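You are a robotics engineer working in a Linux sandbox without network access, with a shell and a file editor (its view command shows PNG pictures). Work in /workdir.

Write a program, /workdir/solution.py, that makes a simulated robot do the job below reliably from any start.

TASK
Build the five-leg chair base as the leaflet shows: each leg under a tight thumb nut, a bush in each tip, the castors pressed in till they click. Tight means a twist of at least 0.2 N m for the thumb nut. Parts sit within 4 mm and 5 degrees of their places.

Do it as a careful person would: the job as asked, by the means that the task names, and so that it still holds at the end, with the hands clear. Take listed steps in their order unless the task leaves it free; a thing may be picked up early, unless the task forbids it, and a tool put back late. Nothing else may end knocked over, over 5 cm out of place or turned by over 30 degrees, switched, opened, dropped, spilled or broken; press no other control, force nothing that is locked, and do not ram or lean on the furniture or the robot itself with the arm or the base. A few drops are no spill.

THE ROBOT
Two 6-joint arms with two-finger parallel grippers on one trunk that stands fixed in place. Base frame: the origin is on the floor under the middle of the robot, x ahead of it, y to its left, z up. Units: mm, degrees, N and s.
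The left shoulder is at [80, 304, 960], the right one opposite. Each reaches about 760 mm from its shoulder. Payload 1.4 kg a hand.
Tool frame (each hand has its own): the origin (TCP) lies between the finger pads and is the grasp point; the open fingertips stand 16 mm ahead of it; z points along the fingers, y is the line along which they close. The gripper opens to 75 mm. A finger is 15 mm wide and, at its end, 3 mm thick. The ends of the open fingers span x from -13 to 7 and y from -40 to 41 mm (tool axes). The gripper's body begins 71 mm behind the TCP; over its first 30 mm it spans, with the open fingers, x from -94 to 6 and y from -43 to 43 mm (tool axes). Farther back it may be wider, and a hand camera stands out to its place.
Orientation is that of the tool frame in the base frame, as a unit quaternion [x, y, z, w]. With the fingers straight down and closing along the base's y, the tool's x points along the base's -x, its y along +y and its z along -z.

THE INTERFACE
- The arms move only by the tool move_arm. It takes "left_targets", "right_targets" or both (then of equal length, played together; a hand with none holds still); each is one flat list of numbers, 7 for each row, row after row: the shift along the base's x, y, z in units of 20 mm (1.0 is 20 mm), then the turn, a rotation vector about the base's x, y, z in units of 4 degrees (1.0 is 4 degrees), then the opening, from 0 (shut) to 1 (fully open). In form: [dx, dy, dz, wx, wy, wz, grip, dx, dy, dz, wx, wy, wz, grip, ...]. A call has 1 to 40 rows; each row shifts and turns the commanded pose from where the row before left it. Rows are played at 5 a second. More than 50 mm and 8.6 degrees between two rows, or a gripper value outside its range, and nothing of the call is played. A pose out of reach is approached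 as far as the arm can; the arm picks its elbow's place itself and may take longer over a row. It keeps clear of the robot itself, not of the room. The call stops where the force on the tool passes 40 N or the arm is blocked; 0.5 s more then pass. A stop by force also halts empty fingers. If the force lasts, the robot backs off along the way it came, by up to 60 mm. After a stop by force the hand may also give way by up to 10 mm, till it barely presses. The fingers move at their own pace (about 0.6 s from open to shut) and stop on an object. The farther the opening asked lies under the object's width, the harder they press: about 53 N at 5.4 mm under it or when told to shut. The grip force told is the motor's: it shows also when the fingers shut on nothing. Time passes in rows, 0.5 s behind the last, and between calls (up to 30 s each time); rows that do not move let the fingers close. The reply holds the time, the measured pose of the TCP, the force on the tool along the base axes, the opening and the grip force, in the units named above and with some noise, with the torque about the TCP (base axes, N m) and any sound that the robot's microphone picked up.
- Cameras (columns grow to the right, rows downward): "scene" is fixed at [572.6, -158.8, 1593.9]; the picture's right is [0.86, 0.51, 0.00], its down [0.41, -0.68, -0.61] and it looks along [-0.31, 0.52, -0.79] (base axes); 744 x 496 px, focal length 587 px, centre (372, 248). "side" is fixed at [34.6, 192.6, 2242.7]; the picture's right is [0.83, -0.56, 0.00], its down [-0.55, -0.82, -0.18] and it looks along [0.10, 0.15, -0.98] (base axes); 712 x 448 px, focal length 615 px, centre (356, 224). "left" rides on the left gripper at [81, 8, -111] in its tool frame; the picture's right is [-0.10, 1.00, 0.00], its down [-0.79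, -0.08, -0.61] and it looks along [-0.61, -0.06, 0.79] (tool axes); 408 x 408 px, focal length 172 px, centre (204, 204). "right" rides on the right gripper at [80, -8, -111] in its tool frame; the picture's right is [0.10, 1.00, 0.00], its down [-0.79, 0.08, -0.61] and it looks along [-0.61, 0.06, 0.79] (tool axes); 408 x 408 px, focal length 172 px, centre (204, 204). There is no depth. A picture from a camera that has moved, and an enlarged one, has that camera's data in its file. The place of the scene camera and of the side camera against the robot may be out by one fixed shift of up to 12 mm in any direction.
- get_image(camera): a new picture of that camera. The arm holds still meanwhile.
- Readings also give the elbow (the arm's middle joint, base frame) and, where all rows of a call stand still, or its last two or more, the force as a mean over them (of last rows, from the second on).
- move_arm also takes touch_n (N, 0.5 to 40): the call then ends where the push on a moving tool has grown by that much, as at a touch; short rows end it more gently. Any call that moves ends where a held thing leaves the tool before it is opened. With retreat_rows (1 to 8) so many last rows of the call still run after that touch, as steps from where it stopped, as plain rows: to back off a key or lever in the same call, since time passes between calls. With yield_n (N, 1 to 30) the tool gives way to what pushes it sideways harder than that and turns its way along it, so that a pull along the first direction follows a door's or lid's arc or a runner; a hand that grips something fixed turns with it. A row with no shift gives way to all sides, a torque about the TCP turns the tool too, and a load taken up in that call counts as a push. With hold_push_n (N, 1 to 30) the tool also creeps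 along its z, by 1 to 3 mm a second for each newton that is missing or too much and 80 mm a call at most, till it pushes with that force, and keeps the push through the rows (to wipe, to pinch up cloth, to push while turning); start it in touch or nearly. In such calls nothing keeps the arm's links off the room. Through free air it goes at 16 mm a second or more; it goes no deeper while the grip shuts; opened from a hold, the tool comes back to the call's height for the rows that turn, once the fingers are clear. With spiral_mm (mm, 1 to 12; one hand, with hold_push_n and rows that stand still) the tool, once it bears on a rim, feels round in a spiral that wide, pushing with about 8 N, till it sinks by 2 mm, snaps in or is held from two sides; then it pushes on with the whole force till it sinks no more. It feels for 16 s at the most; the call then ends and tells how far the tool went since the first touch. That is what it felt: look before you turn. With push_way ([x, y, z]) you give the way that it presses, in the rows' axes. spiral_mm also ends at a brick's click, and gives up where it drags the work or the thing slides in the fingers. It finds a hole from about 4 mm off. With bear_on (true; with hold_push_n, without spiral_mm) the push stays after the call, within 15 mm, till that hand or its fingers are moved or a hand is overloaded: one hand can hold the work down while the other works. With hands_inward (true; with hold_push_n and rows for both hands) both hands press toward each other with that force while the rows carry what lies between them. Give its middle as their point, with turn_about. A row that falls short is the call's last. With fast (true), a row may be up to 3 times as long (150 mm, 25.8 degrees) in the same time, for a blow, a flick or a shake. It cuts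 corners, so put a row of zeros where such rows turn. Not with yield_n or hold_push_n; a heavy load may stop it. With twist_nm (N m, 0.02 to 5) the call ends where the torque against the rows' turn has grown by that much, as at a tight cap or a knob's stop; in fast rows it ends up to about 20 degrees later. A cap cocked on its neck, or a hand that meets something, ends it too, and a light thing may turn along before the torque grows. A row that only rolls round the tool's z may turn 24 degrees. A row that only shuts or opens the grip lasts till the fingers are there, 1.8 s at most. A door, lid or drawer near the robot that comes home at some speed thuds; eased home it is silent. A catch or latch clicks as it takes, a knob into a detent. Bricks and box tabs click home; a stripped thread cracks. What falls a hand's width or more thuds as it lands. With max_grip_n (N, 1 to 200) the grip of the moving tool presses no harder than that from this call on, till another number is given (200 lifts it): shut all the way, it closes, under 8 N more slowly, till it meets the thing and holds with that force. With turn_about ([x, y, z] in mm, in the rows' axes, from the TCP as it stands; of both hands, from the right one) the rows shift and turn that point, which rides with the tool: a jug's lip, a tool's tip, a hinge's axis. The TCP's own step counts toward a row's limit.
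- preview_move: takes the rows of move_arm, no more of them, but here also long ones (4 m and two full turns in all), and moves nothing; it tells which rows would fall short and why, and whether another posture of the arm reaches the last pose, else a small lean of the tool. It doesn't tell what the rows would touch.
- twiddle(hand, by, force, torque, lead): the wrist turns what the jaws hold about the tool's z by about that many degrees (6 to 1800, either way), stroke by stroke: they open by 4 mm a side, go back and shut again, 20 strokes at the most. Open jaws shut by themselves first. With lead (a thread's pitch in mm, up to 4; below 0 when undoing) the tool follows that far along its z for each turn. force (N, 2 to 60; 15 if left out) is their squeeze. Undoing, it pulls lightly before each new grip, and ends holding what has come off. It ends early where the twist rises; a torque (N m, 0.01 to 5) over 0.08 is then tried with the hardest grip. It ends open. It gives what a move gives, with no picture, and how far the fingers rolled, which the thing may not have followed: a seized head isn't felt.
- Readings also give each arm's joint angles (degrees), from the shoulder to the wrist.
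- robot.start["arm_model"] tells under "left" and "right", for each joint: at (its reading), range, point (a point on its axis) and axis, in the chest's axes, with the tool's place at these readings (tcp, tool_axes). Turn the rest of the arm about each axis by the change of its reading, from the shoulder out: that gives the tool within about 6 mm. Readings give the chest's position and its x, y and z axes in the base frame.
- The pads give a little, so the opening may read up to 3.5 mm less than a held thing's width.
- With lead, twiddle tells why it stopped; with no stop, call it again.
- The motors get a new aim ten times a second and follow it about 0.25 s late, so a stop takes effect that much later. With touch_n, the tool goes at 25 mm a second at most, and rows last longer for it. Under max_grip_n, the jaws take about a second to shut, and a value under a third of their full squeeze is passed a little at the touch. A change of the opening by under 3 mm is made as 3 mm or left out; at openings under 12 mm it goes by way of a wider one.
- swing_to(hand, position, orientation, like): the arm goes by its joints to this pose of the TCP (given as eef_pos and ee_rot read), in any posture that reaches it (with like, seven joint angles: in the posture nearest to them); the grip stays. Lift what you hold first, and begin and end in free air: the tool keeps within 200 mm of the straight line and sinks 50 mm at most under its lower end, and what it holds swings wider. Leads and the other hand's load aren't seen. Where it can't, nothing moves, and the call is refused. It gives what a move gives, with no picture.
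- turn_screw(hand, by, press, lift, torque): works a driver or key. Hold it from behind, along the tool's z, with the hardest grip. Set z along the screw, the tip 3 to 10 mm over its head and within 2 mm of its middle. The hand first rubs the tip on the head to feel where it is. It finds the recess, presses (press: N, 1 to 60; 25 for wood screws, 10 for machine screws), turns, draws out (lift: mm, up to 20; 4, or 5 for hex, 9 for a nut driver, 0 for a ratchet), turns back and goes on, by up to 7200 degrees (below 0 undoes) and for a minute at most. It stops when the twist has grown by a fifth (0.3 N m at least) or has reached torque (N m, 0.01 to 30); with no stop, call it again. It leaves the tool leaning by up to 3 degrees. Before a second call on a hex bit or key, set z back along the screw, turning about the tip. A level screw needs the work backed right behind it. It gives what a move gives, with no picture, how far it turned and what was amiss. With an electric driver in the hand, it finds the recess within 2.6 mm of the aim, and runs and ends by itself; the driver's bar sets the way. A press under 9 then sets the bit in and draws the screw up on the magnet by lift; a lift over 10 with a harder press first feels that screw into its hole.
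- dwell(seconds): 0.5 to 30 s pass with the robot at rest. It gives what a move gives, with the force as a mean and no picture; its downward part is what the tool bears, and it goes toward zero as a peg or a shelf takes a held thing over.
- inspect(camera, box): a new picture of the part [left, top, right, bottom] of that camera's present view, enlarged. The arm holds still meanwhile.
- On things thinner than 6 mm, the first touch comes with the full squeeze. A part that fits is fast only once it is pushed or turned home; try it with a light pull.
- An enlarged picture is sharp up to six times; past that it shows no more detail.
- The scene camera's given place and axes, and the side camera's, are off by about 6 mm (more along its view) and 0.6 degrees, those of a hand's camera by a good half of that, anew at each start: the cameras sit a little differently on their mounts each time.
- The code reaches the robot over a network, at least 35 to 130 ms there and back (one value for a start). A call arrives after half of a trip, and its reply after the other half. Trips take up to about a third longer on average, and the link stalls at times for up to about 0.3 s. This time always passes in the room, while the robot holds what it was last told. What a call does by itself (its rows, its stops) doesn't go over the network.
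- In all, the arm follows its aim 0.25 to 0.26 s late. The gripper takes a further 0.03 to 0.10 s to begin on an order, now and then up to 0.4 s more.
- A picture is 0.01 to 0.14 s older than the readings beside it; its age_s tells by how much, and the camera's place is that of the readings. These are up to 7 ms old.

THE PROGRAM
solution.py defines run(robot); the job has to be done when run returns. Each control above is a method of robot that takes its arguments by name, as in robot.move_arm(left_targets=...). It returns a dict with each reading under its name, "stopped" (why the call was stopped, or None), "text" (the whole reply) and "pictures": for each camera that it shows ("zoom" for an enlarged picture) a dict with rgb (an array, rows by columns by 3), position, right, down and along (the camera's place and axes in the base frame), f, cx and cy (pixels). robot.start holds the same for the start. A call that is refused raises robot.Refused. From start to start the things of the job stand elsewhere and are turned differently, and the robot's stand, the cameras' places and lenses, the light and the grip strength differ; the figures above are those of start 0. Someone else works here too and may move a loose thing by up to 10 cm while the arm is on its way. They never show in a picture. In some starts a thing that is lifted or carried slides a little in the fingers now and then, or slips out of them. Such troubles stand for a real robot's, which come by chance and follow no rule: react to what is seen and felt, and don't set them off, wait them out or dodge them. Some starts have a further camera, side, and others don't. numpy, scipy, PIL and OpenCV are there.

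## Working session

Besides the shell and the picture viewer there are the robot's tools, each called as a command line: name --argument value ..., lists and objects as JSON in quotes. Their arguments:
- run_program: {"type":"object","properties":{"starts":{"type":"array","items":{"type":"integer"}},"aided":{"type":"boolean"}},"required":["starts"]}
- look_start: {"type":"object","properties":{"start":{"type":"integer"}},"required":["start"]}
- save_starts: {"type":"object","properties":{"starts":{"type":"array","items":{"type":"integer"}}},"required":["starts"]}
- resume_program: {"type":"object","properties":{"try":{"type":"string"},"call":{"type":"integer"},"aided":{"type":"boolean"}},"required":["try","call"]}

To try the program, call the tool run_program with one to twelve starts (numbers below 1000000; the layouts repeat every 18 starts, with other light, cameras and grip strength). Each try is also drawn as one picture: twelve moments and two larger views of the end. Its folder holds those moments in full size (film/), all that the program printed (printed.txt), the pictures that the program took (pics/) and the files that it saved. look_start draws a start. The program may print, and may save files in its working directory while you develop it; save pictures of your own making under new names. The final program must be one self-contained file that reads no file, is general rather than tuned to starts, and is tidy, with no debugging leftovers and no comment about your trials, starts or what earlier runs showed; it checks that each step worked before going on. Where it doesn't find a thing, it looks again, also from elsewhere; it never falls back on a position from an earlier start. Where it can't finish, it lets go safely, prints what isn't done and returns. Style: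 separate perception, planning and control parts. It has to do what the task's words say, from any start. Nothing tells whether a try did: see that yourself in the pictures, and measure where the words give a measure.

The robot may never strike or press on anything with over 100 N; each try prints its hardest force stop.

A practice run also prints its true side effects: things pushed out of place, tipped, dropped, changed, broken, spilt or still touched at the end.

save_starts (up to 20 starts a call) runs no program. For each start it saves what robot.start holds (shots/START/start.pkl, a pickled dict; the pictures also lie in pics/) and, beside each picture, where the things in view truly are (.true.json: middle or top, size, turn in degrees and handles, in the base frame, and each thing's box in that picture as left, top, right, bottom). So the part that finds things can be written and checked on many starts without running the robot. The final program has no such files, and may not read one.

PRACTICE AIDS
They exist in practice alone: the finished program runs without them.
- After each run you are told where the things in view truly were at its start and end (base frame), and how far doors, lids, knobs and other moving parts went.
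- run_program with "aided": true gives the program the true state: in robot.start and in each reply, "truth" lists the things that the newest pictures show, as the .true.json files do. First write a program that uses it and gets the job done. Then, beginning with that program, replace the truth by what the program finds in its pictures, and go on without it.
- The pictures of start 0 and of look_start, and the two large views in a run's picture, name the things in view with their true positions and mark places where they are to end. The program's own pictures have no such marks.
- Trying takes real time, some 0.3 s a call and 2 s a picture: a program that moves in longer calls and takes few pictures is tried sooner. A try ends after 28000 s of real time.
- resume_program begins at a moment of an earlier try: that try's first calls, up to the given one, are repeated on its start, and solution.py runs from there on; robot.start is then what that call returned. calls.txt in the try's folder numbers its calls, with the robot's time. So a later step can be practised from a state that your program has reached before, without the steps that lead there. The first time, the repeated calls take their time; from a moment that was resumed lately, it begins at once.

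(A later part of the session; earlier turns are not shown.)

```bash
cd /workdir; cat m/55_grasps.py
```

```text
# =============================================================================
# Planning: grasps, and the chain of picks and puts that brings a part to its seat
# =============================================================================

class Grasps:
    """Ways to pinch a kind of part: poses of the tool in its frame, all round some closing lines.

    A line is a frame whose y runs between the pads, the width there, how far ahead
    of the TCP it may lie between the fingers (the best first), and a cost.
    """

    PAD_MIDDLE = -1.5

    def __init__(self, kind, lines):
        rows = []
        for (frame, width, aheads, cost), flip in itertools.product(lines, (0, 180)):
            points = np.r_[finger_points(width + 4), hand_points("left", width + 4)]
            for rank, ahead in enumerate(aheads):
                pinch = np.array([self.PAD_MIDDLE, 0, ahead])
                poses = frame @ turn_y(np.arange(0, 360, 10.0)) @ turn_z(flip) @ shift(*-pinch)
                clear = ~inside(transform(poses, points), SHAPES[kind].solids, 1.4).any(1)
                rows += [(pose, pinch, width, cost + 1.2 * rank) for pose in poses[clear]]
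        self.poses, self.pinches, self.widths, self.costs = (np.array(column) for column in zip(*rows))


# A leg is best held near its hole, where a catch on the stud has no lever to turn it in the fingers.
GRASPS = {
    "leg": Grasps("leg", [(shift(-42, 0, 13.5), 24.8, (14,), 0)]
                  + [(shift(x, 0, 11) @ turn_x(roll), width, (11, 16), cost)
                     for x, cost in ((-20, 5), (10, 14), (40, 18)) for roll, width in ((0, 24.8), (90, 22))]),
    "nut": Grasps("nut", [(shift(z=11), 26.2, (9, 12, 14.5), 0)]),
    "bush": Grasps("bush", [(shift(z=19), 24.1, (9.5, 12.5), 0), (shift(z=6), 16.7, (11,), 3)]),
    "castor": Grasps("castor", [(shift(*CASTOR_AXLE) @ shift(-8), 48.6, (8,), 0),
                                (shift(*CASTOR_AXLE), 48.6, (8, 15), 1)]
                     + [(shift(*CASTOR_AXLE) @ shift(y=y) @ turn_y(-spin) @ turn_z(90), 50, (10,), 4)
                        for y in (-17, 17) for spin in (0, 47, -88)])}
RELEASE = {"leg": 6.0, "nut": 0.0, "bush": 8.0, "castor": 0.0}      # from this height a part drops home by itself
STROKE = 95.0               # a nut is turned from this roll of the hand to its opposite
REGRASP_COST, HOPELESS = 12.0, 150.0


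def hand_roll(side, tools):
    """How far tools that point down are turned from having the camera toward the shoulder."""
    return wrap(heading(-tools[..., :3, 0]) - heading(tools[..., :3, 3] - shoulder(side)))


def reach_costs(arm, tools):
    """How awkward tool poses are for the arm; infinite where it does not reach them."""
    joints = arm.errors.joints_for(tools)
    room = np.minimum(joints - JOINT_LOW, JOINT_HIGH - joints)
    strain = (np.maximum(1 - room / [10, 15, 28, 15, 35, 12], 0) ** 2).sum(-1)
    strain += 5 * np.maximum(1 - room[..., 2] / 12, 0) ** 2
    tilt, lean = angle_between(tools[..., :3, 2], -UP), joints[..., 4] - 90
    return np.where((room >= 0).all(-1), 3 * strain + (tilt / 40) ** 2 + (lean / 50) ** 2, np.inf)


def clearance_costs(side, tools, opening, relief):
    """How cramped the hand is at tool poses; infinite where it would touch something."""
    fingers, hand = finger_points(opening), hand_points(side, opening)
    costs = np.where(relief.gap(tools, fingers, 2) > 1.2, 0.0, np.inf)
    for points, margin, height, cost in ((hand, 4, 3, np.inf), (fingers, 4, 2, 3), (fingers, 8, 2, 1),
                                         (hand, 8, 7, 4), (hand, 16, 12, 1.5)):
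        left = np.flatnonzero(np.isfinite(costs))
        costs[left] += np.where(relief.gap(tools[left], points, margin) > height, 0, cost)
    return costs


def pose_costs(arm, tools, openings, relief):
    """The cost of putting the tool at each of any array of poses."""
    shape, openings = tools.shape[:-2], np.broadcast_to(openings, tools.shape[:-2]).ravel()
    tools, costs = tools.reshape(-1, 4, 4), np.full(len(openings), np.inf)
    near = np.flatnonzero((tools[:, 2, 2] < -0.37) & (length(tools[:, :3, 3] - shoulder(arm.side)) < 790))
    for some in np.array_split(near, len(near) // 4000 + 1):
        costs[some] = reach_costs(arm, tools[some])
        some = some[np.isfinite(costs[some])]
        for opening in np.unique(openings[some]):
            alike = some[openings[some] == opening]
            costs[alike] += clearance_costs(arm.side, tools[alike], opening, relief)
    return costs.reshape(shape)


def lookout(arm, point, distance, aside, relief):
    """A tool pose from which the hand's camera sees the point clear of the fingers, at an angle aside; or None."""
    slant, roll, share = grid(np.arange(-12, 55, 6.0), np.arange(-90, 91, 45.0), np.array([1, 0.85, 0.7]))
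    tools = (shift(*point) @ turn_z(heading(point - shoulder(arm.side))) @ turn_y(-slant) @ turn_x(aside)
             @ shift(z=distance * share) @ turn_z(roll) @ turn_y(12) @ FINGERS_DOWN @ shift(-80, 0, 111))
    costs = reach_costs(arm, tools) + (slant / 30) ** 2 + abs(roll) / 60 + 15 * (1 - share)
    costs[relief.gap(tools, np.r_[finger_points(FULL_OPENING), hand_points(arm.side, FULL_OPENING)], 25) < 20] = np.inf
    return tools[costs.argmin()] if np.isfinite(costs.min()) else None


def twins(part):
    """The poses that a part may be said to have: all those round its axis, if it is round."""
    if part.kind not in ROUND:
        return part.pose[None]
    upward = part.pose[2, :3]
    return part.pose @ turn_z(heading(upward) * (abs(upward[2]) < 0.9) + np.arange(0, 360, 15.0))


def free_spots(scene, relief, kind):
    """Places on the board with room round them: some that both arms reach, and some by the left one."""
    x, y = grid(*[np.arange(-half + 32, half - 31, 12.0) for half in BOARD_HALF])
    places = transform(scene.board.pose, np.c_[x, y, 0 * x])
    radii = np.array([length((places - shoulder(side))[:, :2]) for side in MIRROR])
    least = 36 if kind == "castor" else 24
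    cramped = sum(relief.top(places, margin) > scene.level + 1 for margin in (least + 12, least + 28))
    spots = []
    for remoteness, count in ((radii.max(0), 7 * (kind != "leg")), (abs(radii[0] - 380), 3 + 5 * (kind == "leg"))):
        ranks = np.where(relief.top(places, least) > scene.level + 1, np.inf, remoteness + 35 * cramped)
        for _ in range(count):
            if np.isfinite(ranks.min()):
                spots.append(places[ranks.argmin()])
                ranks[length(places - spots[-1]) < 40 + 30 * (kind == "leg")] = np.inf
    return spots


# Turns by which a part may be let go askew, to topple into its way of lying.
TOPPLES = {"leg": [turn_x(-28), turn_x(28)], "nut": [], "bush": [], "castor": [turn_y(-32)]}


def stagings(scene, relief, kind, rests):
    """Poses in which a part can be put down, the numbers of the states they lead to, and which are askew."""
    shape, yaws, rows = SHAPES[kind], turn_z(np.arange(0, 360, 15.0)), []
    points = shape.edges(np.array([0, 0, 500.0]))[0][::3]
    for spot, number in itertools.product(free_spots(scene, relief, kind), rests):
        rest, first = RESTS[kind][number], len(rows)
        poses = shift(*spot) @ yaws @ rest
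        under = relief.top(transform(poses, points), 10)
        roomy = (under < scene.level + 1).all(1) & ((under < scene.level - 1).mean(1) < 0.15)
        for yaw, pose in zip(yaws[roomy], poses[roomy]):
            state = first if stands(kind, rest) else len(rows)
            rows.append((pose, state, False))
            for topple in TOPPLES[kind] * (len(rests) > 2 and number == 0):
                askew = topple @ rest
                askew[:3, 3] += transform(rest, MIDDLES[kind]) - transform(askew, MIDDLES[kind])
                askew[2, 3] += 3 - transform(askew, points)[:, 2].min()
                rows.append((shift(*spot) @ yaw @ askew, state, True))
    poses, states, askew = zip(*rows) if rows else ((), (), ())
    return np.reshape(poses, (-1, 4, 4)), np.array(states, int), np.array(askew, bool)


class Pick:
    """A planned pick: the tool's pose, the opening, and the part's pose in the tool frame once the pads bear."""

    def __init__(self, planner, cost, arm, part, pose, number, skew, opening):
        grasps = GRASPS[part.kind]
        self.planner, self.cost, self.arm, self.part, self.opening = planner, cost, arm, part, opening
        self.pinch, self.width = grasps.pinches[number], grasps.widths[number]
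        self.hold, self.twin = inverse(grasps.poses[number]), inverse(part.pose) @ pose
        self.tools = (pose @ grasps.poses[number] @ shift(*self.pinch) @ skew @ shift(*-self.pinch))[None]


class Planner:
    """Finds by value iteration what it costs to get a part of one kind from each grasp to an open seat.

    With no open seat the aim is only to get it out of the way. A wide planner also
    tries the unusual ways of lying.
    """

    # Turns of the hand about its x and z away from a true grasp; the part gives way to the pads.
    SKEWS = {False: ([0], [0]), True: ([-20, -12, 0, 12, 20], [-30, -15, 0, 15, 30])}

    def __init__(self, scene, arms, kind, places, wide=False):
        self.scene, self.arms, self.kind, self.relief = scene, arms, kind, scene.relief()
        rests = range(len(RESTS[kind]) if wide else 1 + (kind == "castor"))
        self.stagings, states, askew = stagings(scene, self.relief, kind, rests)
        seats = [(place, pose) for place in places for pose in twins(Body(kind, scene.seat(kind, place)))]
        self.places, self.seats = [place for place, _ in seats], np.reshape([pose for _, pose in seats], (-1, 4, 4))
        grasps = GRASPS[kind]
        seat = {arm: self._seat_costs(arm, grasps.poses, grasps.widths).min(0, initial=np.inf) for arm in arms}
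        put = {arm: self._put_costs(arm, grasps.poses, grasps.widths) for arm in arms}
        self.onward = np.full(len(states), np.inf if places else 0.0) + 10 * askew
        for _ in range(5):
            self.holding = {arm: np.minimum(seat[arm], (put[arm] + self.onward[:, None]).min(0, initial=np.inf))
                            + grasps.costs for arm in arms}
            if places:
                picks = np.min([(put[arm] + self.holding[arm]).min(1) for arm in arms], 0)
                values = np.full(len(states), np.inf)
                np.minimum.at(values, states[~askew], picks[~askew])
                self.onward = REGRASP_COST + values[states] + 10 * askew

    def _put_costs(self, arm, grasps, widths):
        return pose_costs(arm, shift(z=0.5) @ self.stagings[:, None] @ grasps, widths + 16, self.relief)

    def _seat_costs(self, arm, grasps, widths):
        kind, tools = self.kind, self.seats[:, None] @ grasps
        costs = pose_costs(arm, shift(z=RELEASE[kind]) @ tools, widths + 10, self.relief)
        left = np.isfinite(costs)
        costs[left] += reach_costs(arm, shift(z=ENTRY[kind] + 12) @ tools[left])
        costs += angle_between(abs(grasps[:, :3, 1]), np.array([0, 1.0, 0])) ** 2 / 20
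        costs += (angle_between(grasps[:, :3, 2], -UP) / (12 if kind == "castor" else 16)) ** 2
        if kind == "nut":
            costs[:, angle_between(grasps[:, :3, 2], -UP) > 6] = np.inf
            return costs + abs(hand_roll(arm.side, tools) - STROKE) / 25
        camera_behind = transform(grasps, [80, 0, -111])[:, 0] > 0
        return costs + {"leg": 3, "bush": 0, "castor": 6}[kind] * camera_behind

    def best_pick(self, part, skewed=False, relief=None, failures=()):
        """The pick of this part that leads to a seat most cheaply, if there is one."""
        grasps, poses, best = GRASPS[self.kind], twins(part), None
        leans, rolls = grid(*map(np.array, self.SKEWS[skewed]))
        skews, skew_costs = turn_x(leans) @ turn_z(rolls), (leans / 9) ** 2 + (rolls / 14) ** 2
        for arm, (spare, cost) in itertools.product(self.arms, ((18, 0), (11, 2.5))):
            tilts = angle_between((poses[:, None] @ grasps.poses)[..., :3, 2], -UP)
            twin, number = np.nonzero(np.isfinite(self.holding[arm]) & (tilts < 72))
            tools = poses[twin] @ grasps.poses[number] @ shift(*grasps.pinches[number].T)
            slant = 90 - angle_between(tools[:, :3, 1], UP)
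            tools = tools[:, None] @ skews @ shift(*-grasps.pinches[number].T)[:, None]
            openings = grasps.widths[number] + spare
            costs = pose_costs(arm, tools, openings[:, None], relief or self.relief) + skew_costs + cost
            costs += (self.holding[arm][number] + (slant / 15) ** 2)[:, None]
            for failed in failures:
                costs += 15 * (abs(tools - failed)[..., :3, :] < [0.35, 0.35, 0.35, 15]).all((-1, -2))
            if costs.min(initial=np.inf) < (best.cost if best else HOPELESS):
                row, column = np.unravel_index(costs.argmin(), costs.shape)
                best = Pick(self, costs.min(), arm, part, poses[twin[row]], number[row], skews[column], openings[row])
        return best

    def destination(self, arm):
        """Where the arm best takes what it holds: the place (None for the board) and the part's pose there."""
        grasp, width = inverse(arm.hold)[None], np.array([arm.width])
        put, seat = self._put_costs(arm, grasp, width)[:, 0], self._seat_costs(arm, grasp, width)[:, 0]
        put = put + np.minimum(self.onward, 1e3)
        if seat.min(initial=np.inf) < put.min(initial=np.inf):
            return self.places[seat.argmin()], self.seats[seat.argmin()]
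        return None, self.stagings[put.argmin()] if np.isfinite(put).any() else self._any_way_down(arm)

    def _any_way_down(self, arm):
        """A pose just over the board, or over where it came from, for a part that lies oddly in the fingers."""
        spots = np.array([middle(arm.load), *free_spots(self.scene, self.relief, self.kind)])
        number, tilt, roll = grid(np.arange(len(spots)), np.arange(0, 61, 15.0), np.arange(-105, 106, 15.0))
        turns = turn_z(heading(spots[number] - shoulder(arm.side))) @ turn_y(-tilt) @ turn_z(roll) @ FINGERS_DOWN
        tools = shift(*(spots[number] - transform(turns @ arm.hold, MIDDLES[self.kind])).T) @ turns
        tools = np.r_[tools, [arm.load.pose @ inverse(arm.hold)]]
        points = np.r_[arm.points(), finger_points(arm.width + 16)]
        tools = shift(z=3 - self.relief.gap(tools, points, 5)) @ tools
        heights = transform(tools @ arm.hold, MIDDLES[self.kind])[:, 2]
        return tools[(reach_costs(arm, tools) + heights).argmin()] @ arm.hold


class Drag:
    """A planned pull with the shut fingertips on a part that is too far off for a pinch."""

    opening = 0.0

    def __init__(self, arm, part, tools):
        self.arm, self.part, self.tools = arm, part, tools


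def plan_drag(arms, part, relief):
    """The drag that brings the part nearest to an arm, if there is one; the relief is without the part."""
    outline, drag, least = part.points(), None, np.inf
    top = np.r_[outline[:, :2].mean(0), outline[:, 2].max()]
    arm = min(arms, key=lambda arm: length(top - shoulder(arm.side)))
    away = unit((top - shoulder(arm.side)) * [1, 1, 0])
    tilt, roll, beyond = grid(np.arange(30, 68, 1.5), np.arange(-100, 101, 10.0), np.arange(0, 16.1, 2))
    turns = turn_z(heading(away)) @ turn_y(-tilt) @ turn_z(roll) @ FINGERS_DOWN
    tips = transform(turns, finger_points(0)[:8])
    lowest = tips[np.arange(len(tips)), tips[..., 2].argmin(1)]
    tools = shift(*(top + beyond[:, None] * away - lowest).T) @ turns
    costs = pose_costs(arm, tools, 0.0, relief) - 1.5 * beyond
    tools, costs = tools[np.isfinite(costs)], costs[np.isfinite(costs)]
    for turn, distance in itertools.product(np.arange(-75, 76, 15.0), (20, 35, 50)):
        moves = np.linspace(0, -distance, 4)[:, None] * transform(turn_z(turn), away)
        if len(tools) and relief.top(outline + moves[1:, None], 2).max() < outline[:, 2].min() + 3:
            paths = shift(*moves.T) @ tools[:, None]
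            totals = costs + pose_costs(arm, paths[:, 1:], 0.0, relief).mean(1) + 0.4 * moves[-1] @ away
            if totals.min() < least:
                drag, least = Drag(arm, part, paths[totals.argmin()]), totals.min()
    return drag


def next_move(scene, planner, part, failures, depth=0):
    """The pick of a part, or else what has to come first: a drag, or the pick of a part that is in the way."""
    arms, others = planner.arms, [other for other in scene.loose if other is not part]
    move = planner.best_pick(part, True, None, failures)
    if move or depth > 2:
        return move
    wanted = planner.best_pick(part, True, scene.relief(without=others))
    if not wanted:
        move = plan_drag(arms, part, scene.relief(without=[part]))
        wanted = None if move else plan_drag(arms, part, scene.relief(without=scene.loose))
    if wanted:
        near = [other for other in others if length(other.position - part.position) < 300]
        clashing = [other for other in near if np.isinf(
            clearance_costs(wanted.arm.side, wanted.tools, wanted.opening, Relief(0.0).plus([other]))).any()]
        for other in sorted(clashing or near, key=lambda other: length(other.position - part.position))[:2]:
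            move = move or next_move(scene, Planner(scene, arms, other.kind, [], True), other, failures, depth + 1)
    return move


def obstructs(part, kind, seat):
    """Whether a loose part lies where one of this kind comes down to a seat."""
    solids = [solid for height in (0, 15, 30) for solid in Body(kind, shift(z=height) @ seat).solids()]
    return inside(part.points(), solids, 1).mean() > 0.05


def choose_move(scene, arms, kind, places, failures):
    """What is best done next to fit a part of this kind at one of the places; the plain ways are tried first."""
    parts = scene.supply(kind)
    begun = [(part, place) for part in parts if (place := scene.place_under(kind, part.pose)) is not None]
    if begun:
        parts, places = [begun[0][0]], [begun[0][1]]
    for other in scene.loose * (not begun):
        if any(obstructs(other, kind, scene.seat(kind, place)) for place in places):
            if move := next_move(scene, Planner(scene, arms, other.kind, [], True), other, failures):
                return move
    for wide in (False, True):
        planner = Planner(scene, arms, kind, places, wide)
        for skewed in (False, True):
            picks = [pick for part in parts if (pick := planner.best_pick(part, skewed, None, failures))]
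            if picks:
                return min(picks, key=lambda pick: pick.cost)
    moves = (next_move(scene, planner, part, failures) for part in parts)
    return next((move for move in moves if move), None)


# =============================================================================
# Planning: where the hub has to stand
# =============================================================================

SAFE_OVERHANG = 25.0        # pressing on a socket farther beyond the board's edge would tip the jig


def hub_costs(scene, hubs):
    """How ill each of these poses of the hub suits the work that is left, which is mostly the left arm's."""
    def over(values, limit):
        return np.maximum(values - limit, 0)

    foot = transform(scene.mount.pose, shoulder("left"))
    studs, sockets = (length((transform(hubs, transform(SPOKES, [radius, 0, 0])) - foot)[..., :2])
                      for radius in (STUD_RADIUS, SOCKET_RADIUS))
    no_nut, no_castor = (np.array([(kind, place) not in scene.fitted for place in PLACES])
                         for kind in ("nut", "castor"))
    tipping = over(scene.overhangs(hubs), SAFE_OVERHANG - 12) * (1.0 if scene.fitted else 0.15)
    costs = over(studs, 460) @ no_nut + (over(sockets, 588) + over(190, sockets) + tipping) @ no_castor
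    wheels = transform(SPOKES, [(x, y, 0) for x in (150, 190, 230) for y in (-25, 0, 25)]).reshape(-1, 3)
    for margin, cost in ((4, 60), (12, 20), (22, 6)):
        costs += cost * (scene.ground.top(transform(hubs, wheels), margin) > scene.level + 58).any(1)
    return costs


def hub_goal(scene):
    """The shift that brings the hub to a clearly better place without sweeping anything along, or None."""
    moves = np.c_[(*grid(*[np.arange(-150, 151, 6.0)] * 2), np.zeros(51 ** 2))]
    costs = hub_costs(scene, shift(*moves.T) @ scene.hub.pose) + 0.05 * length(moves)
    others, outline = Relief(0.0).plus([scene.board, scene.leaflet, *scene.loose]), scene.hub.points()[::2]
    before = others.top(outline, 8) > scene.level + 3
    for share in (0.25, 0.5, 0.75, 1.0):
        touched = others.top(outline + share * moves[:, None], 8) > scene.level + 3
        costs += 8 * (touched & ~before).any(1)
    return moves[costs.argmin()] if costs[length(moves).argmin()] - costs.min() > 7 else None


def hub_grasp(scene, arm, way):
    """A tool pose and the width there for sliding the hub that way: at its ring or, once legs hide that, at a leg."""
    centre, legs = scene.hub.position, [scene.fitted["leg", place] for place in PLACES if ("nut", place) in scene.fast]
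    if legs:
        grasps, width = GRASPS["leg"], 24.8
        tools = np.concatenate([leg.pose @ grasps.poses[grasps.widths == width] for leg in legs])
        costs = abs(np.cross(tools[:, :3, 3] - centre, unit(way))[:, 2]) / 8 + (tools[:, 2, 3] - centre[2]) / 2
    else:
        tilt, roll, height = grid(np.arange(0, 41, 4.0), np.arange(-30, 31, 6.0), np.arange(42, 47, 1.0))
        tools = (shift(*centre) @ shift(z=height) @ turn_z(heading(centre - shoulder(arm.side)) + roll)
                 @ turn_y(-tilt) @ FINGERS_DOWN @ shift(-Grasps.PAD_MIDDLE, 0, -12))
        costs, width = 2 * height + abs(roll) / 15, 59.0
    costs += pose_costs(arm, tools, width + 11, scene.relief()) + reach_costs(arm, shift(*way) @ tools)
    if np.isinf(costs.min()):
        raise Trouble("the hub cannot be reached")
    return tools[costs.argmin()], width
```

```bash
cd /workdir; cat m/60_control.py
```

```text
# =============================================================================
# Control
# =============================================================================

class Arm:
    """One arm: its readings, its true pose and its moves.

    Friction makes a joint trail its command by LAG, and load by a bias that is
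    learnt on the way, so every path is played with that much lead. Steps too small
    for that are made by short kicks of the command.
    """

    LAG = np.array([0.33, 1.3, 0.75, 0.62, 0.57, 0.53])
    KICK_YIELD = np.array([0.6, 0.5, 0.65, 0.35, 0.33, 0.4])
    STIFFNESS = np.array([80.0, 80.0, 80.0, 10.0, 10.0, 10.0])      # N m / rad
    ROW_SHIFT, ROW_TURN, MAX_ROWS = 48.0, 8.3, 40

    def __init__(self, robot, side, picture):
        self.robot, self.side, self.lens = robot, side, Lens(picture)
        self.take_readings(robot.start)
        self.command, self.grip = forward(side, self.joints), self.width
        self.errors = ArmErrors(side, inverse(self.command) @ stated_camera_pose(picture))
        self.sense, self.correction = np.zeros(6), np.eye(4)
        self.bias = np.array([0.0, -0.3, 0.0, 0.0, 0.0, 0.0])
        self.kick_threshold = np.outer([1.7, 1.7], self.LAG)
        self.load, self.hold = None, None       # the part in the fingers and its pose in the tool frame
        self.clicked = False

    # ---- readings and true poses

    def take_readings(self, reply):
        joints, position, quaternion, force, moment = (
            np.array(reply[f"{self.side}_{name}"], float)
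            for name in ("joint angles", "eef_pos", "ee_rot", "contact_force", "moment"))
        joints = np.delete(joints, 2)
        pose = make_pose(position, Rotation.from_quat(quaternion).as_matrix())
        weights = np.array([1.0, 1.0, 1.0, 0.5, 0.5, 0.5])
        slopes = jacobian(self.side, joints) * weights[:, None]
        miss = difference(pose, forward(self.side, joints)) * weights
        self.joints = joints + np.linalg.solve(slopes.T @ slopes + np.eye(6), slopes.T @ miss)
        self.force, self.moment = force, moment
        self.width, self.squeeze = reply[f"{self.side}_grip_width"], reply[f"{self.side}_finger_force"]

    def tool_at(self, joints):
        return self.correction @ self.errors.links(joints, self.sense)[-1]

    @property
    def tool(self):
        return self.tool_at(self.joints)

    def joints_for(self, tool):
        return within_limits(self.errors.joints_for(inverse(self.correction) @ tool))

    def correct(self, camera):
        """Takes the camera's fitted pose as the truth round about here."""
        self.correction = camera.pose @ inverse(self.tool @ self.errors.mount()) @ self.correction

    @property
    def load_pose(self):
        return self.tool @ self.hold

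    def points(self):
        """Points on the hand and on what it holds (tool frame)."""
        load = transform(self.hold, self.load.shape.points[::3]) if self.load else np.zeros((0, 3))
        return np.r_[finger_points(self.width), hand_points(self.side, self.width), load]

    # ---- pictures

    def view(self, picture, camera=None):
        """A view of this arm's camera, in which the hand itself is hidden."""
        view = View(picture, camera or Camera(self.tool @ self.errors.mount()))
        for corners in hand_hulls(self.width):
            view.hide(transform(view.camera.pose @ inverse(self.errors.mount()), corners), 1.0)
        return view

    def picture(self):
        return self.robot.get_image(camera=self.side)["pictures"][self.side]

    def look(self):
        return self.view(self.picture())

    def look_at(self, point, radius, camera=None):
        """An enlarged view round a point, or None where the camera does not cover it."""
        camera = camera or Camera(self.tool @ self.errors.mount())
        box = self.lens.box_round(transform(inverse(camera.pose), point), radius)
        return box and self.view(self.robot.inspect(camera=self.side, box=box)["pictures"]["zoom"], camera)

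    # ---- moves

    def call(self, name, **options):
        reply = getattr(self.robot, name)(**options)
        self.take_readings(reply)
        self.clicked |= any(sound in reply["text"].partition("heard")[2] for sound in ("snap", "click"))
        return reply

    def send(self, commands, grip=None, **options):
        """Plays commanded joint angles, a row for each; returns why the arm was stopped, if it was."""
        self.grip = float(np.clip(self.grip if grip is None else grip, 0, FULL_OPENING))
        rows = []
        for goal in forward(self.side, commands):
            step, self.command = difference(goal, self.command), goal
            count = int(max(length(step[:3]) / self.ROW_SHIFT, length(step[3:]) / self.ROW_TURN)) + 1
            rows += [np.r_[step[:3] / 20 / count, step[3:] / 4 / count, self.grip / FULL_OPENING]] * count
        for first in range(0, len(rows), self.MAX_ROWS):
            targets = np.concatenate(rows[first:first + self.MAX_ROWS]).tolist()
            stopped = self.call("move_arm", **{f"{self.side}_targets": targets}, **options)["stopped"]
            if stopped:
                self.anchor()
                if self.load and "left the tool" in stopped:
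                    raise Trouble(f"the {self.load.kind} slipped out of the fingers")
                return stopped
        return None

    def anchor(self):
        """Sets the command anew to where the arm is, as a stop leaves it unknown."""
        goal, self.command = forward(self.side, within_limits(self.joints + self.bias)), forward(self.side, self.joints)
        with contextlib.suppress(self.robot.Refused):
            self.call("swing_to", hand=self.side, position=goal[:3, 3].tolist(),
                      orientation=Rotation.from_matrix(goal[:3, :3]).as_quat().tolist(),
                      like=np.insert(self.joints, 2, 0).tolist())
            self.command = goal

    def lead(self, force, point=None):
        """How far the joints' commands must run ahead for a point on the tool (base frame) to push so."""
        return np.degrees(np.degrees(jacobian(self.side, self.joints, point)[:3].T @ force) / 1000 / self.STIFFNESS)

    def go(self, path, grip=None, rest=2, force=None, again=True):
        """Moves along a path of joint readings; one through free air (with no force) refines the bias."""
        commands, joints, run = [], self.joints, np.zeros(6)
        ahead = self.bias + (0 if force is None else self.lead(force))
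        for target in path:
            step, joints = target - joints, target
            self.sense = np.clip(self.sense + step / 0.1, -1, 1)
            run = np.where(run * step < 0, 0, run) + step
            commands.append(target + ahead + self.LAG * np.clip(run / 0.1, -1, 1))
        stopped = self.send(commands + commands[-1:] * rest, grip)
        if stopped and again and self.joints[2] < STRETCHED:
            self.go(path[length(path - self.joints).argmin():], grip, rest, force, False)
        elif stopped:
            raise Trouble(f"the {self.side} arm was {stopped}")
        elif force is None and rest >= 2:
            self.bias = self.bias + 0.4 * (abs(run) > 1.2) * np.clip(joints - self.joints, -0.8, 0.8)

    def lift(self, height, step=8.0):
        self.go(self.line(raised(self.errors, self.tool, height), step))

    def push(self, goal, force, point=None, stir=0.0):
        """Aims for a goal close by, and pushes with that force besides; stir is a level force that goes once round."""
        joints = self.joints_for(goal)
        ways = np.sign(joints - self.joints) * (abs(joints - self.joints) > 0.3)
        self.sense = np.where(ways, ways, self.sense)
        turns = np.arange(0, 406, 45.0) if stir else []
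        forces = [force + transform(turn_z(turn), [stir, 0, 0]) for turn in turns] + [force] * 3
        return self.send([joints + self.bias + self.LAG * ways + self.lead(each, point) for each in forces])

    def set_grip(self, grip, rows=3, **options):
        """Opens or shuts the fingers while the joints are left at ease."""
        return self.send([self.joints + self.bias] * rows, grip, **options)

    def line(self, goal, step=12.0):
        """Joint readings along the straight line from the tool's true pose to the goal."""
        start = self.tool
        way = difference(goal, start)
        count = int(max(length(way[:3]), 4 * length(way[3:])) / step) + 1
        joints = self.joints_for(np.array([blend(start, goal, k / count) for k in range(count + 1)]))
        sense = np.clip(self.sense + (joints[-1] - joints[0]) / 0.1, -1, 1)
        return joints[1:] + ArmErrors.BACKLASH * sense

    def kick(self, steps):
        """Shifts joints by fractions of a degree, and learns how hard a kick that takes."""
        before, ways, kicked = self.joints, (steps > 0).astype(int), np.flatnonzero(steps)
        ease = before + self.bias
        push = np.sign(steps) * self.kick_threshold[ways, np.arange(6)] + steps / self.KICK_YIELD
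        self.send([ease, ease + push, ease])
        moved = self.joints - before
        short = np.sign(steps) * (steps - moved) / self.KICK_YIELD
        self.kick_threshold[ways[kicked], kicked] += 0.5 * np.clip(short, -0.6, 0.6)[kicked]
        self.kick_threshold = np.clip(self.kick_threshold, 0.7 * self.LAG, 4 * self.LAG)
        self.sense = np.clip(self.sense + np.where(steps != 0, moved, 0) / 0.1, -1, 1)

    def dip_angle(self, point, height):
        """The turn of the shoulder alone that takes a point (tool frame) to that height."""
        angle = 0.0
        for _ in range(3):
            joints = self.joints + angle * np.eye(6)[1]
            place = transform(self.tool_at(joints), point)
            angle += (height - place[2]) / jacobian(self.side, joints, place)[2, 1]
        return angle

    def dip(self, point, height, push=0.0):
        """Lowers or lifts by the shoulder alone, so that the other joints stay exactly put."""
        angle = self.dip_angle(point, height)
        lead = np.sign(angle) * self.LAG[1] + self.lead(-push * UP)[1]
        ease, count = self.joints + self.bias, int(abs(angle) / 0.6) + 1
        turns = np.r_[lead * 0.7, lead + np.linspace(0, angle, count + 1)[1:], lead + angle]
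        self.sense[1] = np.sign(angle)
        self.send(ease + turns[:, None] * np.eye(6)[1])

    def settle(self, point, height, tolerance=1.2):
        """Dips, with more lead each time, till the point is at that height; returns how far over it the point stays."""
        extra = 0.0
        for _ in range(4):
            self.dip(point, height - extra)
            miss = transform(self.tool, point)[2] - height
            if abs(miss) < tolerance:
                break
            extra += np.clip(0.9 * miss, -4, 4)
        return miss

    def trim(self, goal, point, tolerance, tilt_weight=0.4, yaw_weight=0.6):
        """Kicks the joints till a dip would take the point (tool frame) to its place at the goal; returns how often."""
        target = transform(goal, point)
        for kicks in range(7):
            joints = self.joints + self.dip_angle(point, target[2]) * np.eye(6)[1]
            tool = self.tool_at(joints)
            miss = np.r_[target - transform(tool, point), difference(goal, tool)[3:]]
            weights = np.array([1, 1, 10, tilt_weight, tilt_weight, yaw_weight + 0.01])
            coarse = length(miss[:2]) > 2.5 or length(miss[3:] * weights[3:]) > 0.7
            if length(miss[:2]) < tolerance and not coarse:
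                break
            costs = np.array([0.3, 0.01, 0.6, 0.2, 0.2, 0.3] if coarse else [1e3, 0.01, 1e3, 0.2, 0.2, 1e3])
            slopes = jacobian(self.side, joints, transform(tool, point)) * weights[:, None]
            steps = np.linalg.solve(slopes.T @ slopes + np.diag(costs ** 2), slopes.T @ (miss * weights))
            steps[1] = 0
            self.kick(np.where(abs(steps) > [0.06, 1, 0.15, 0.03, 0.04, 0.15], np.clip(0.85 * steps, -0.8, 0.8), 0))
        return kicks

    def lower(self, goal, point):
        """Takes the tool straight down to a pose, with the least error at that point (tool frame)."""
        self.go(self.line(shift(z=3) @ goal, 6))
        if self.force[2] < 13:
            self.trim(goal, point, 1.2)
            if self.settle(point, transform(goal, point)[2]) < 4.5:
                return
        raise Trouble("the hand met something on its way down")

    def release(self, spare, lift):
        """Eases the joints, opens the fingers by that much and lifts them away."""
        self.set_grip(0, 2)
        self.load = None
        self.set_grip(self.width + spare)
        self.lift(lift)

    def is_caught(self):
        """Whether the tool fails to follow a slight push to either side."""
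        start, places = self.tool, []
        aside = unit(np.cross(UP, start[:3, 3] - shoulder(self.side)))
        for step in (4, -4, 0):
            self.push(shift(*step * aside) @ start, np.zeros(3))
            places.append(self.tool[:3, 3] @ aside)
        return places[0] - places[1] < 4
```

```bash
cd /workdir; cat m/70_looking.py
```

```text
# =============================================================================
# Control: moving the cameras about and keeping the scene up to date
# =============================================================================

PARKINGS = [{"left": 55, "right": -55}, {"left": 105, "right": -55}, {"left": 5, "right": -100}]
# Poses from which an arm learns its errors: reach, swing, height, roll, tilt, way of the tilt.
TOUR = [(340, 0, 210, 0, 0, 0), (380, 22, 160, -70, 0, 0), (400, -18, 160, 70, 0, 0), (440, 0, 140, 20, 30, 0),
        (360, 12, 160, -30, 25, -90), (300, -12, 190, 40, 20, 90), (450, 0, 120, -60, 0, 0),
        (560, -8, 170, 0, 35, 0), (330, 0, 120, 0, 0, 0)]
TILE = 300.0


def close_ups(kind, pose):
    """The middles and radii of the close looks that tell the pose of a part."""
    if kind == "leg":
        return [(transform(pose, [x, 0, LEG_HEIGHT / 2]), 34) for x in (LEG_HOLE, LEG_SOCKET)]
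    return [(transform(pose, MIDDLES[kind]), SIZES[kind] + 12)]


class Workshop:
    """The robot with its arms and cameras, and what it knows of the scene."""

    def __init__(self, robot):
        pictures = robot.start["pictures"]
        self.robot = robot
        self.arms = {side: Arm(robot, side, pictures[side]) for side in MIRROR}
        self.fixed = {name: (Lens(picture), Camera(stated_camera_pose(picture)))
                      for name, picture in pictures.items() if name not in MIRROR}
        self.parking, self.parked, self.scene = PARKINGS[0], set(), None

    # ---- getting about

    def travel(self, arm, tool, grip=None, rest=2):
        """Takes the tool to a pose by a free route, while the other arm keeps out of the way."""
        self.park(*[other for other in self.arms.values() if other is not arm])
        self.parked.discard(arm.side)
        self._drive(arm, tool, grip, rest)

    def park(self, *arms):
        for arm in arms:
            if arm.side not in self.parked:
                self._drive(arm, hand_pose(arm.side, 240, self.parking[arm.side], 1010, tilt=5), None, 0)
                self.parked.add(arm.side)

    def _drive(self, arm, tool, grip, rest):
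        arm.correction = np.eye(4)
        goal = arm.joints_for(tool)
        if self.scene is None:
            path = joint_line(arm.joints, goal)
        else:
            path = plan_route(arm.errors, arm.joints, goal, arm.points(), self.scene.relief())
        arm.go(path, grip, rest)

    # ---- first finding the work

    def fixed_view(self, name, picture=None):
        """A view of a fixed camera in which the arms are hidden."""
        picture = picture or self.robot.get_image(camera=name)["pictures"][name]
        return self.hide_arms(View(picture, self.fixed[name][1]))

    def hide_arms(self, view, but=None):
        for arm in self.arms.values():
            for corners in arm_hulls(arm.errors.links(arm.joints)) * (arm is not but):
                view.hide(corners, 5)
        return view

    def locate(self):
        """Finds the hub, the board and the leaflet, parking the arms elsewhere if they hide them."""
        for self.parking in PARKINGS:
            self.parked.clear()
            self.park(*self.arms.values())
            views = [self.fixed_view(name) for name in self.fixed]
            found = [(view, *find_hub(view)) for view in views]
            view, hub, fit = max(found, key=lambda entry: entry[2].hits[entry[1]])
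            if fit.support() > 0.6 and fit.seen[hub] > 250:
                board, fit = find_board(view, hub)
                if fit.support() > 0.5:
                    break
        else:
            raise Trouble("the hub and its board were not found")
        board.pose = board.pose @ turn_z(180 * (heading(board.pose[:3, 0]) ** 2 > 110 ** 2))
        hub.pose = shift(z=board.position[2] - hub.position[2]) @ hub.pose
        for other in views:
            if other is not view:
                find_camera(other, [board, hub], loosely(15, 1.5) ** 2)
        self.scene = Scene(board, hub, find_leaflet(views, board))

    def calibrate(self, arm, target):
        """Learns an arm's errors from its camera's views of the board and the hub."""
        scene, good = self.scene, 0
        away = target - shoulder(arm.side)
        for number, (reach, swing, height, *turns) in enumerate(TOUR * 2):
            again = number >= len(TOUR)
            if again and good >= 7:
                break
            lean = np.clip((length(away[:2]) - 450) / 8, 0, 25) * (reach < 500)
            height += scene.level + 40 * again
            tool = hand_pose(arm.side, reach + 5 * lean, heading(away) + swing, height, *turns)
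            tool = nudge(np.r_[0, 0, 0, lean * unit(np.cross(away, UP))], tool[:3, 3]) @ tool
            if scene.relief().gap(tool, arm.points(), 30) < 10:
                continue
            self.travel(arm, tool, FULL_OPENING, 3)
            good += self._sight(arm)
        if good < 4:
            raise Trouble(f"the {arm.side} hand's camera does not make out the board")

    def _sight(self, arm):
        picture, errors, hub = arm.picture(), arm.errors, self.scene.hub
        view = View(picture, Camera(errors.mount()))
        fit = Fit([view], [Body("fingers", np.eye(4), finger_shape(arm.width))], {view.camera: loosely(6, 1)})
        if fit.support() > 0.7:
            errors.learn(np.full(6, np.nan), np.zeros(6), view.camera.pose, fit.covariance(view.camera))
        view, bodies, screens = arm.view(picture), [self.scene.board, hub], [self.scene.mount]
        self.hide_arms(view, but=arm)
        fit = find_camera(view, bodies, errors.camera_covariance(arm.joints, arm.sense), screens)
        if fit.support() < 0.5 or sum(fit.seen.values()) < 80:
            return False
        fit = Fit([view], bodies, {view.camera: loosely(5, 1), hub: sliding(0.5, 0.1)}, (4, 3, 2, 2), screens)
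        errors.learn(arm.joints, arm.sense, view.camera.pose, fit.covariance(view.camera))
        return True

    def get_ready(self):
        self.locate()
        scene, (left, right) = self.scene, self.arms.values()
        self.calibrate(left, scene.hub.position)
        scene.mount.pose = left.errors.foot()
        scene.settle()
        right.errors.values[:3] = left.errors.values[:3]
        self.calibrate(right, transform(scene.board.pose, [-60, -290, 0]))

    # ---- finding the parts

    def tiles(self):
        """Middles of squares that cover the board and the table round it, the likeliest first."""
        places = [(x, y, 0) for y in (-170, -450, 320, 80) for x in (180, -110)]
        return list(transform(self.scene.board.pose, places))

    def survey(self, centres, half=TILE / 2, distance=380.0, asides=(-17, 17), thorough=False):
        """Finds the loose parts in squares round the centres, from the fixed cameras and the nearer hand's."""
        views = []
        self.park(*self.arms.values())
        for centre, (name, (lens, camera)) in itertools.product(centres, self.fixed.items()):
            box = lens.box_round(transform(inverse(camera.pose), centre), 1.36 * half)
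            if box:
                views.append(self.fixed_view(name, self.robot.inspect(camera=name, box=box)["pictures"]["zoom"]))
        for centre, aside in itertools.product(centres, asides):
            arm = min(self.arms.values(), key=lambda arm: length(centre - shoulder(arm.side)))
            tool = lookout(arm, centre, distance, aside, self.scene.relief())
            if tool is not None:
                self.travel(arm, tool, FULL_OPENING)
                wide = self.observe(arm)[0][0]
                views.append(arm.look_at(centre, 1.15 * half, wide.camera) or wide)
        for centre in centres:
            find_parts(views, self.scene, centre, half, thorough)
        self.scene.drop_phantoms()
        self.scene.surveyed = True

    # ---- close looks

    def observe(self, arm, free=None, spots=(), screens=()):
        """Fits the hand's camera and the free bodies to a wide view and to close ones of the spots."""
        scene, free = self.scene, free or {}
        wide = arm.look()
        views = [wide] + [view for view in (arm.look_at(*spot, wide.camera) for spot in spots) if view]
        freedom = {wide.camera: np.linalg.cholesky(arm.errors.camera_covariance(arm.joints, arm.sense)), **free}
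        bodies = list({body: None for body in [scene.board, scene.hub, *free]})
        screens, hub_before = [scene.mount, *scene.bodies(), *screens], scene.hub.pose
        if arm.load:
            screens.append(Body(arm.load.kind, arm.load_pose))
        fit = Fit([wide], bodies, freedom, screens=screens)
        if spots:
            fit = Fit(views, bodies, freedom, (10, 7, 5, 3, 2, 2), screens)
        scene.carry(scene.hub.pose @ inverse(hub_before), but=bodies)
        arm.correct(wide.camera)
        return views, fit

    def recheck(self, arm, part):
        """Looks at a loose part from close by and notes what is truly there; tells whether it is this part."""
        scene, before = self.scene, part.pose
        free = {part: sliding(4, 0 if stands(part.kind, part.pose) else 5)}
        views, _ = self.observe(arm, free, [(middle(part), SIZES[part.kind] + 12)])
        views = views if part.kind == "leg" else views[-1:]
        scene.loose.remove(part)
        screens = [scene.mount, *scene.bodies()]
        found = refit(views, part, screens)
        if found.support < 0.7:
            floor = Relief(scene.level - BOARD_THICKNESS).plus([scene.board])
            place = transform(before, [LEG_HOLE, 0, 0] if part.kind == "leg" else MIDDLES[part.kind])
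            other = identify(views, np.r_[place[:2], floor.top(place)], floor, screens)
            if other and other.merit > 1.15 * found.merit + 5:
                found = other
        if not believable(found, screens):
            return False
        if found.kind == part.kind:
            part.pose, part.merit, part.support = found.pose, max(part.merit, found.merit), found.support
            found = part
        scene.loose.append(found)
        return found is part

    def measure_hold(self, arm, least_support=0.45, guesses=(), views=None):
        """Notes how the part lies in the fingers."""
        views = views or self.observe(arm, spots=close_ups(arm.load.kind, arm.load_pose))[0]
        part = held_part(views, arm.load.kind, arm.tool, list(guesses) or [arm.hold], self.scene.bodies())
        if part.support < least_support:
            raise Trouble(f"the {part.kind} does not show in the fingers")
        if part.support > 0.45:
            arm.hold = inverse(arm.tool) @ part.pose

    # ---- looks at the hub and its seats

    def watch_seat(self, arm, kind, place):
        """Looks closely at a seat and at the part over it or in it, and refits what bears that seat."""
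        scene, seat = self.scene, self.scene.seat(kind, place)
        spots = close_ups(kind, arm.load_pose if arm.load else seat)
        if arm.load and kind != "leg":
            spots = [(transform(seat, TIPS[kind]) + (ENTRY[kind] + 8) * UP, 30)] + spots * (kind == "castor")
        bearers = [scene.fitted[other, place] for other in BEARERS[kind]]
        on_hub = [inverse(scene.hub.pose) @ body.pose for body in bearers]
        free = {scene.hub: sliding(2, 1), **{body: sliding(1.5, body.kind == "leg") for body in bearers}}
        views, fit = self.observe(arm, free, spots, [] if arm.load else [Body(kind, seat)])
        if fit.support(scene.hub) < 0.5:
            self.relocate_hub(arm)
            raise Trouble("the hub is not where it was")
        for body, before in zip(bearers, on_hub):
            if not scene.could_sit(body, place):
                body.pose = scene.hub.pose @ before if body.kind == "leg" else scene.seat(body.kind, place)
            if arm.load and fit.seen[body] > 60 and fit.support(body) < 0.25:
                raise Trouble(f"the {body.kind} does not show under the {kind}")
        return views

    def examine(self, arm, kind, place):
        """Notes what the empty hand's camera shows in a seat: a fitted part, a loose one, or none."""
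        scene, key = self.scene, (kind, place)
        scene.fitted.pop(key, None)
        scene.loose = [part for part in scene.loose if part.kind != kind or scene.place_under(kind, part.pose) != place]
        part = occupant(self.watch_seat(arm, kind, place), scene, kind, place)
        home = scene.is_home(kind, place, part.pose)
        if part.support < (0.4 if home and key in scene.fast else 0.55):
            return None
        if home and (key in scene.fast or kind in ("leg", "bush")):
            scene.fit(part, place)
        else:
            scene.loose.append(part)
        return part

    def visit(self, kind, place):
        """Examines a seat from one side and, unless its part is home, from the other."""
        scene, arm = self.scene, self.arms["left"]
        for aside in (22, -22):
            tool = lookout(arm, transform(scene.seat(kind, place), MIDDLES[kind]), 260, aside, scene.relief())
            if tool is not None:
                self.travel(arm, tool, FULL_OPENING)
                self.examine(arm, kind, place)
            if (kind, place) in scene.fitted:
                return
        if not any(scene.place_under(kind, part.pose) == place for part in scene.supply(kind)):
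            scene.fast.discard((kind, place))
            if kind == "castor":
                self.visit("bush", place)

    def relocate_hub(self, arm):
        """Finds the hub again from the hand above it, first near where it is thought to be."""
        scene, hub, view = self.scene, self.scene.hub, arm.look()
        for steps in (np.arange(-30, 31, 5.0), np.arange(-120, 121, 7.5)):
            x, y, turn = grid(steps, steps, np.arange(-35, 36, 1.5))
            poses = shift(x, y) @ hub.pose @ turn_z(turn)
            found, fit = best_of([view], "hub", poses, sliding(8, 3), 4, scene.loose)
            if fit.support() > (0.4 if scene.fitted else 0.55):
                scene.carry(found.pose @ inverse(hub.pose))
                return self.observe(arm, {hub: sliding(3, 2)})
        raise Trouble("the hub does not show")
```

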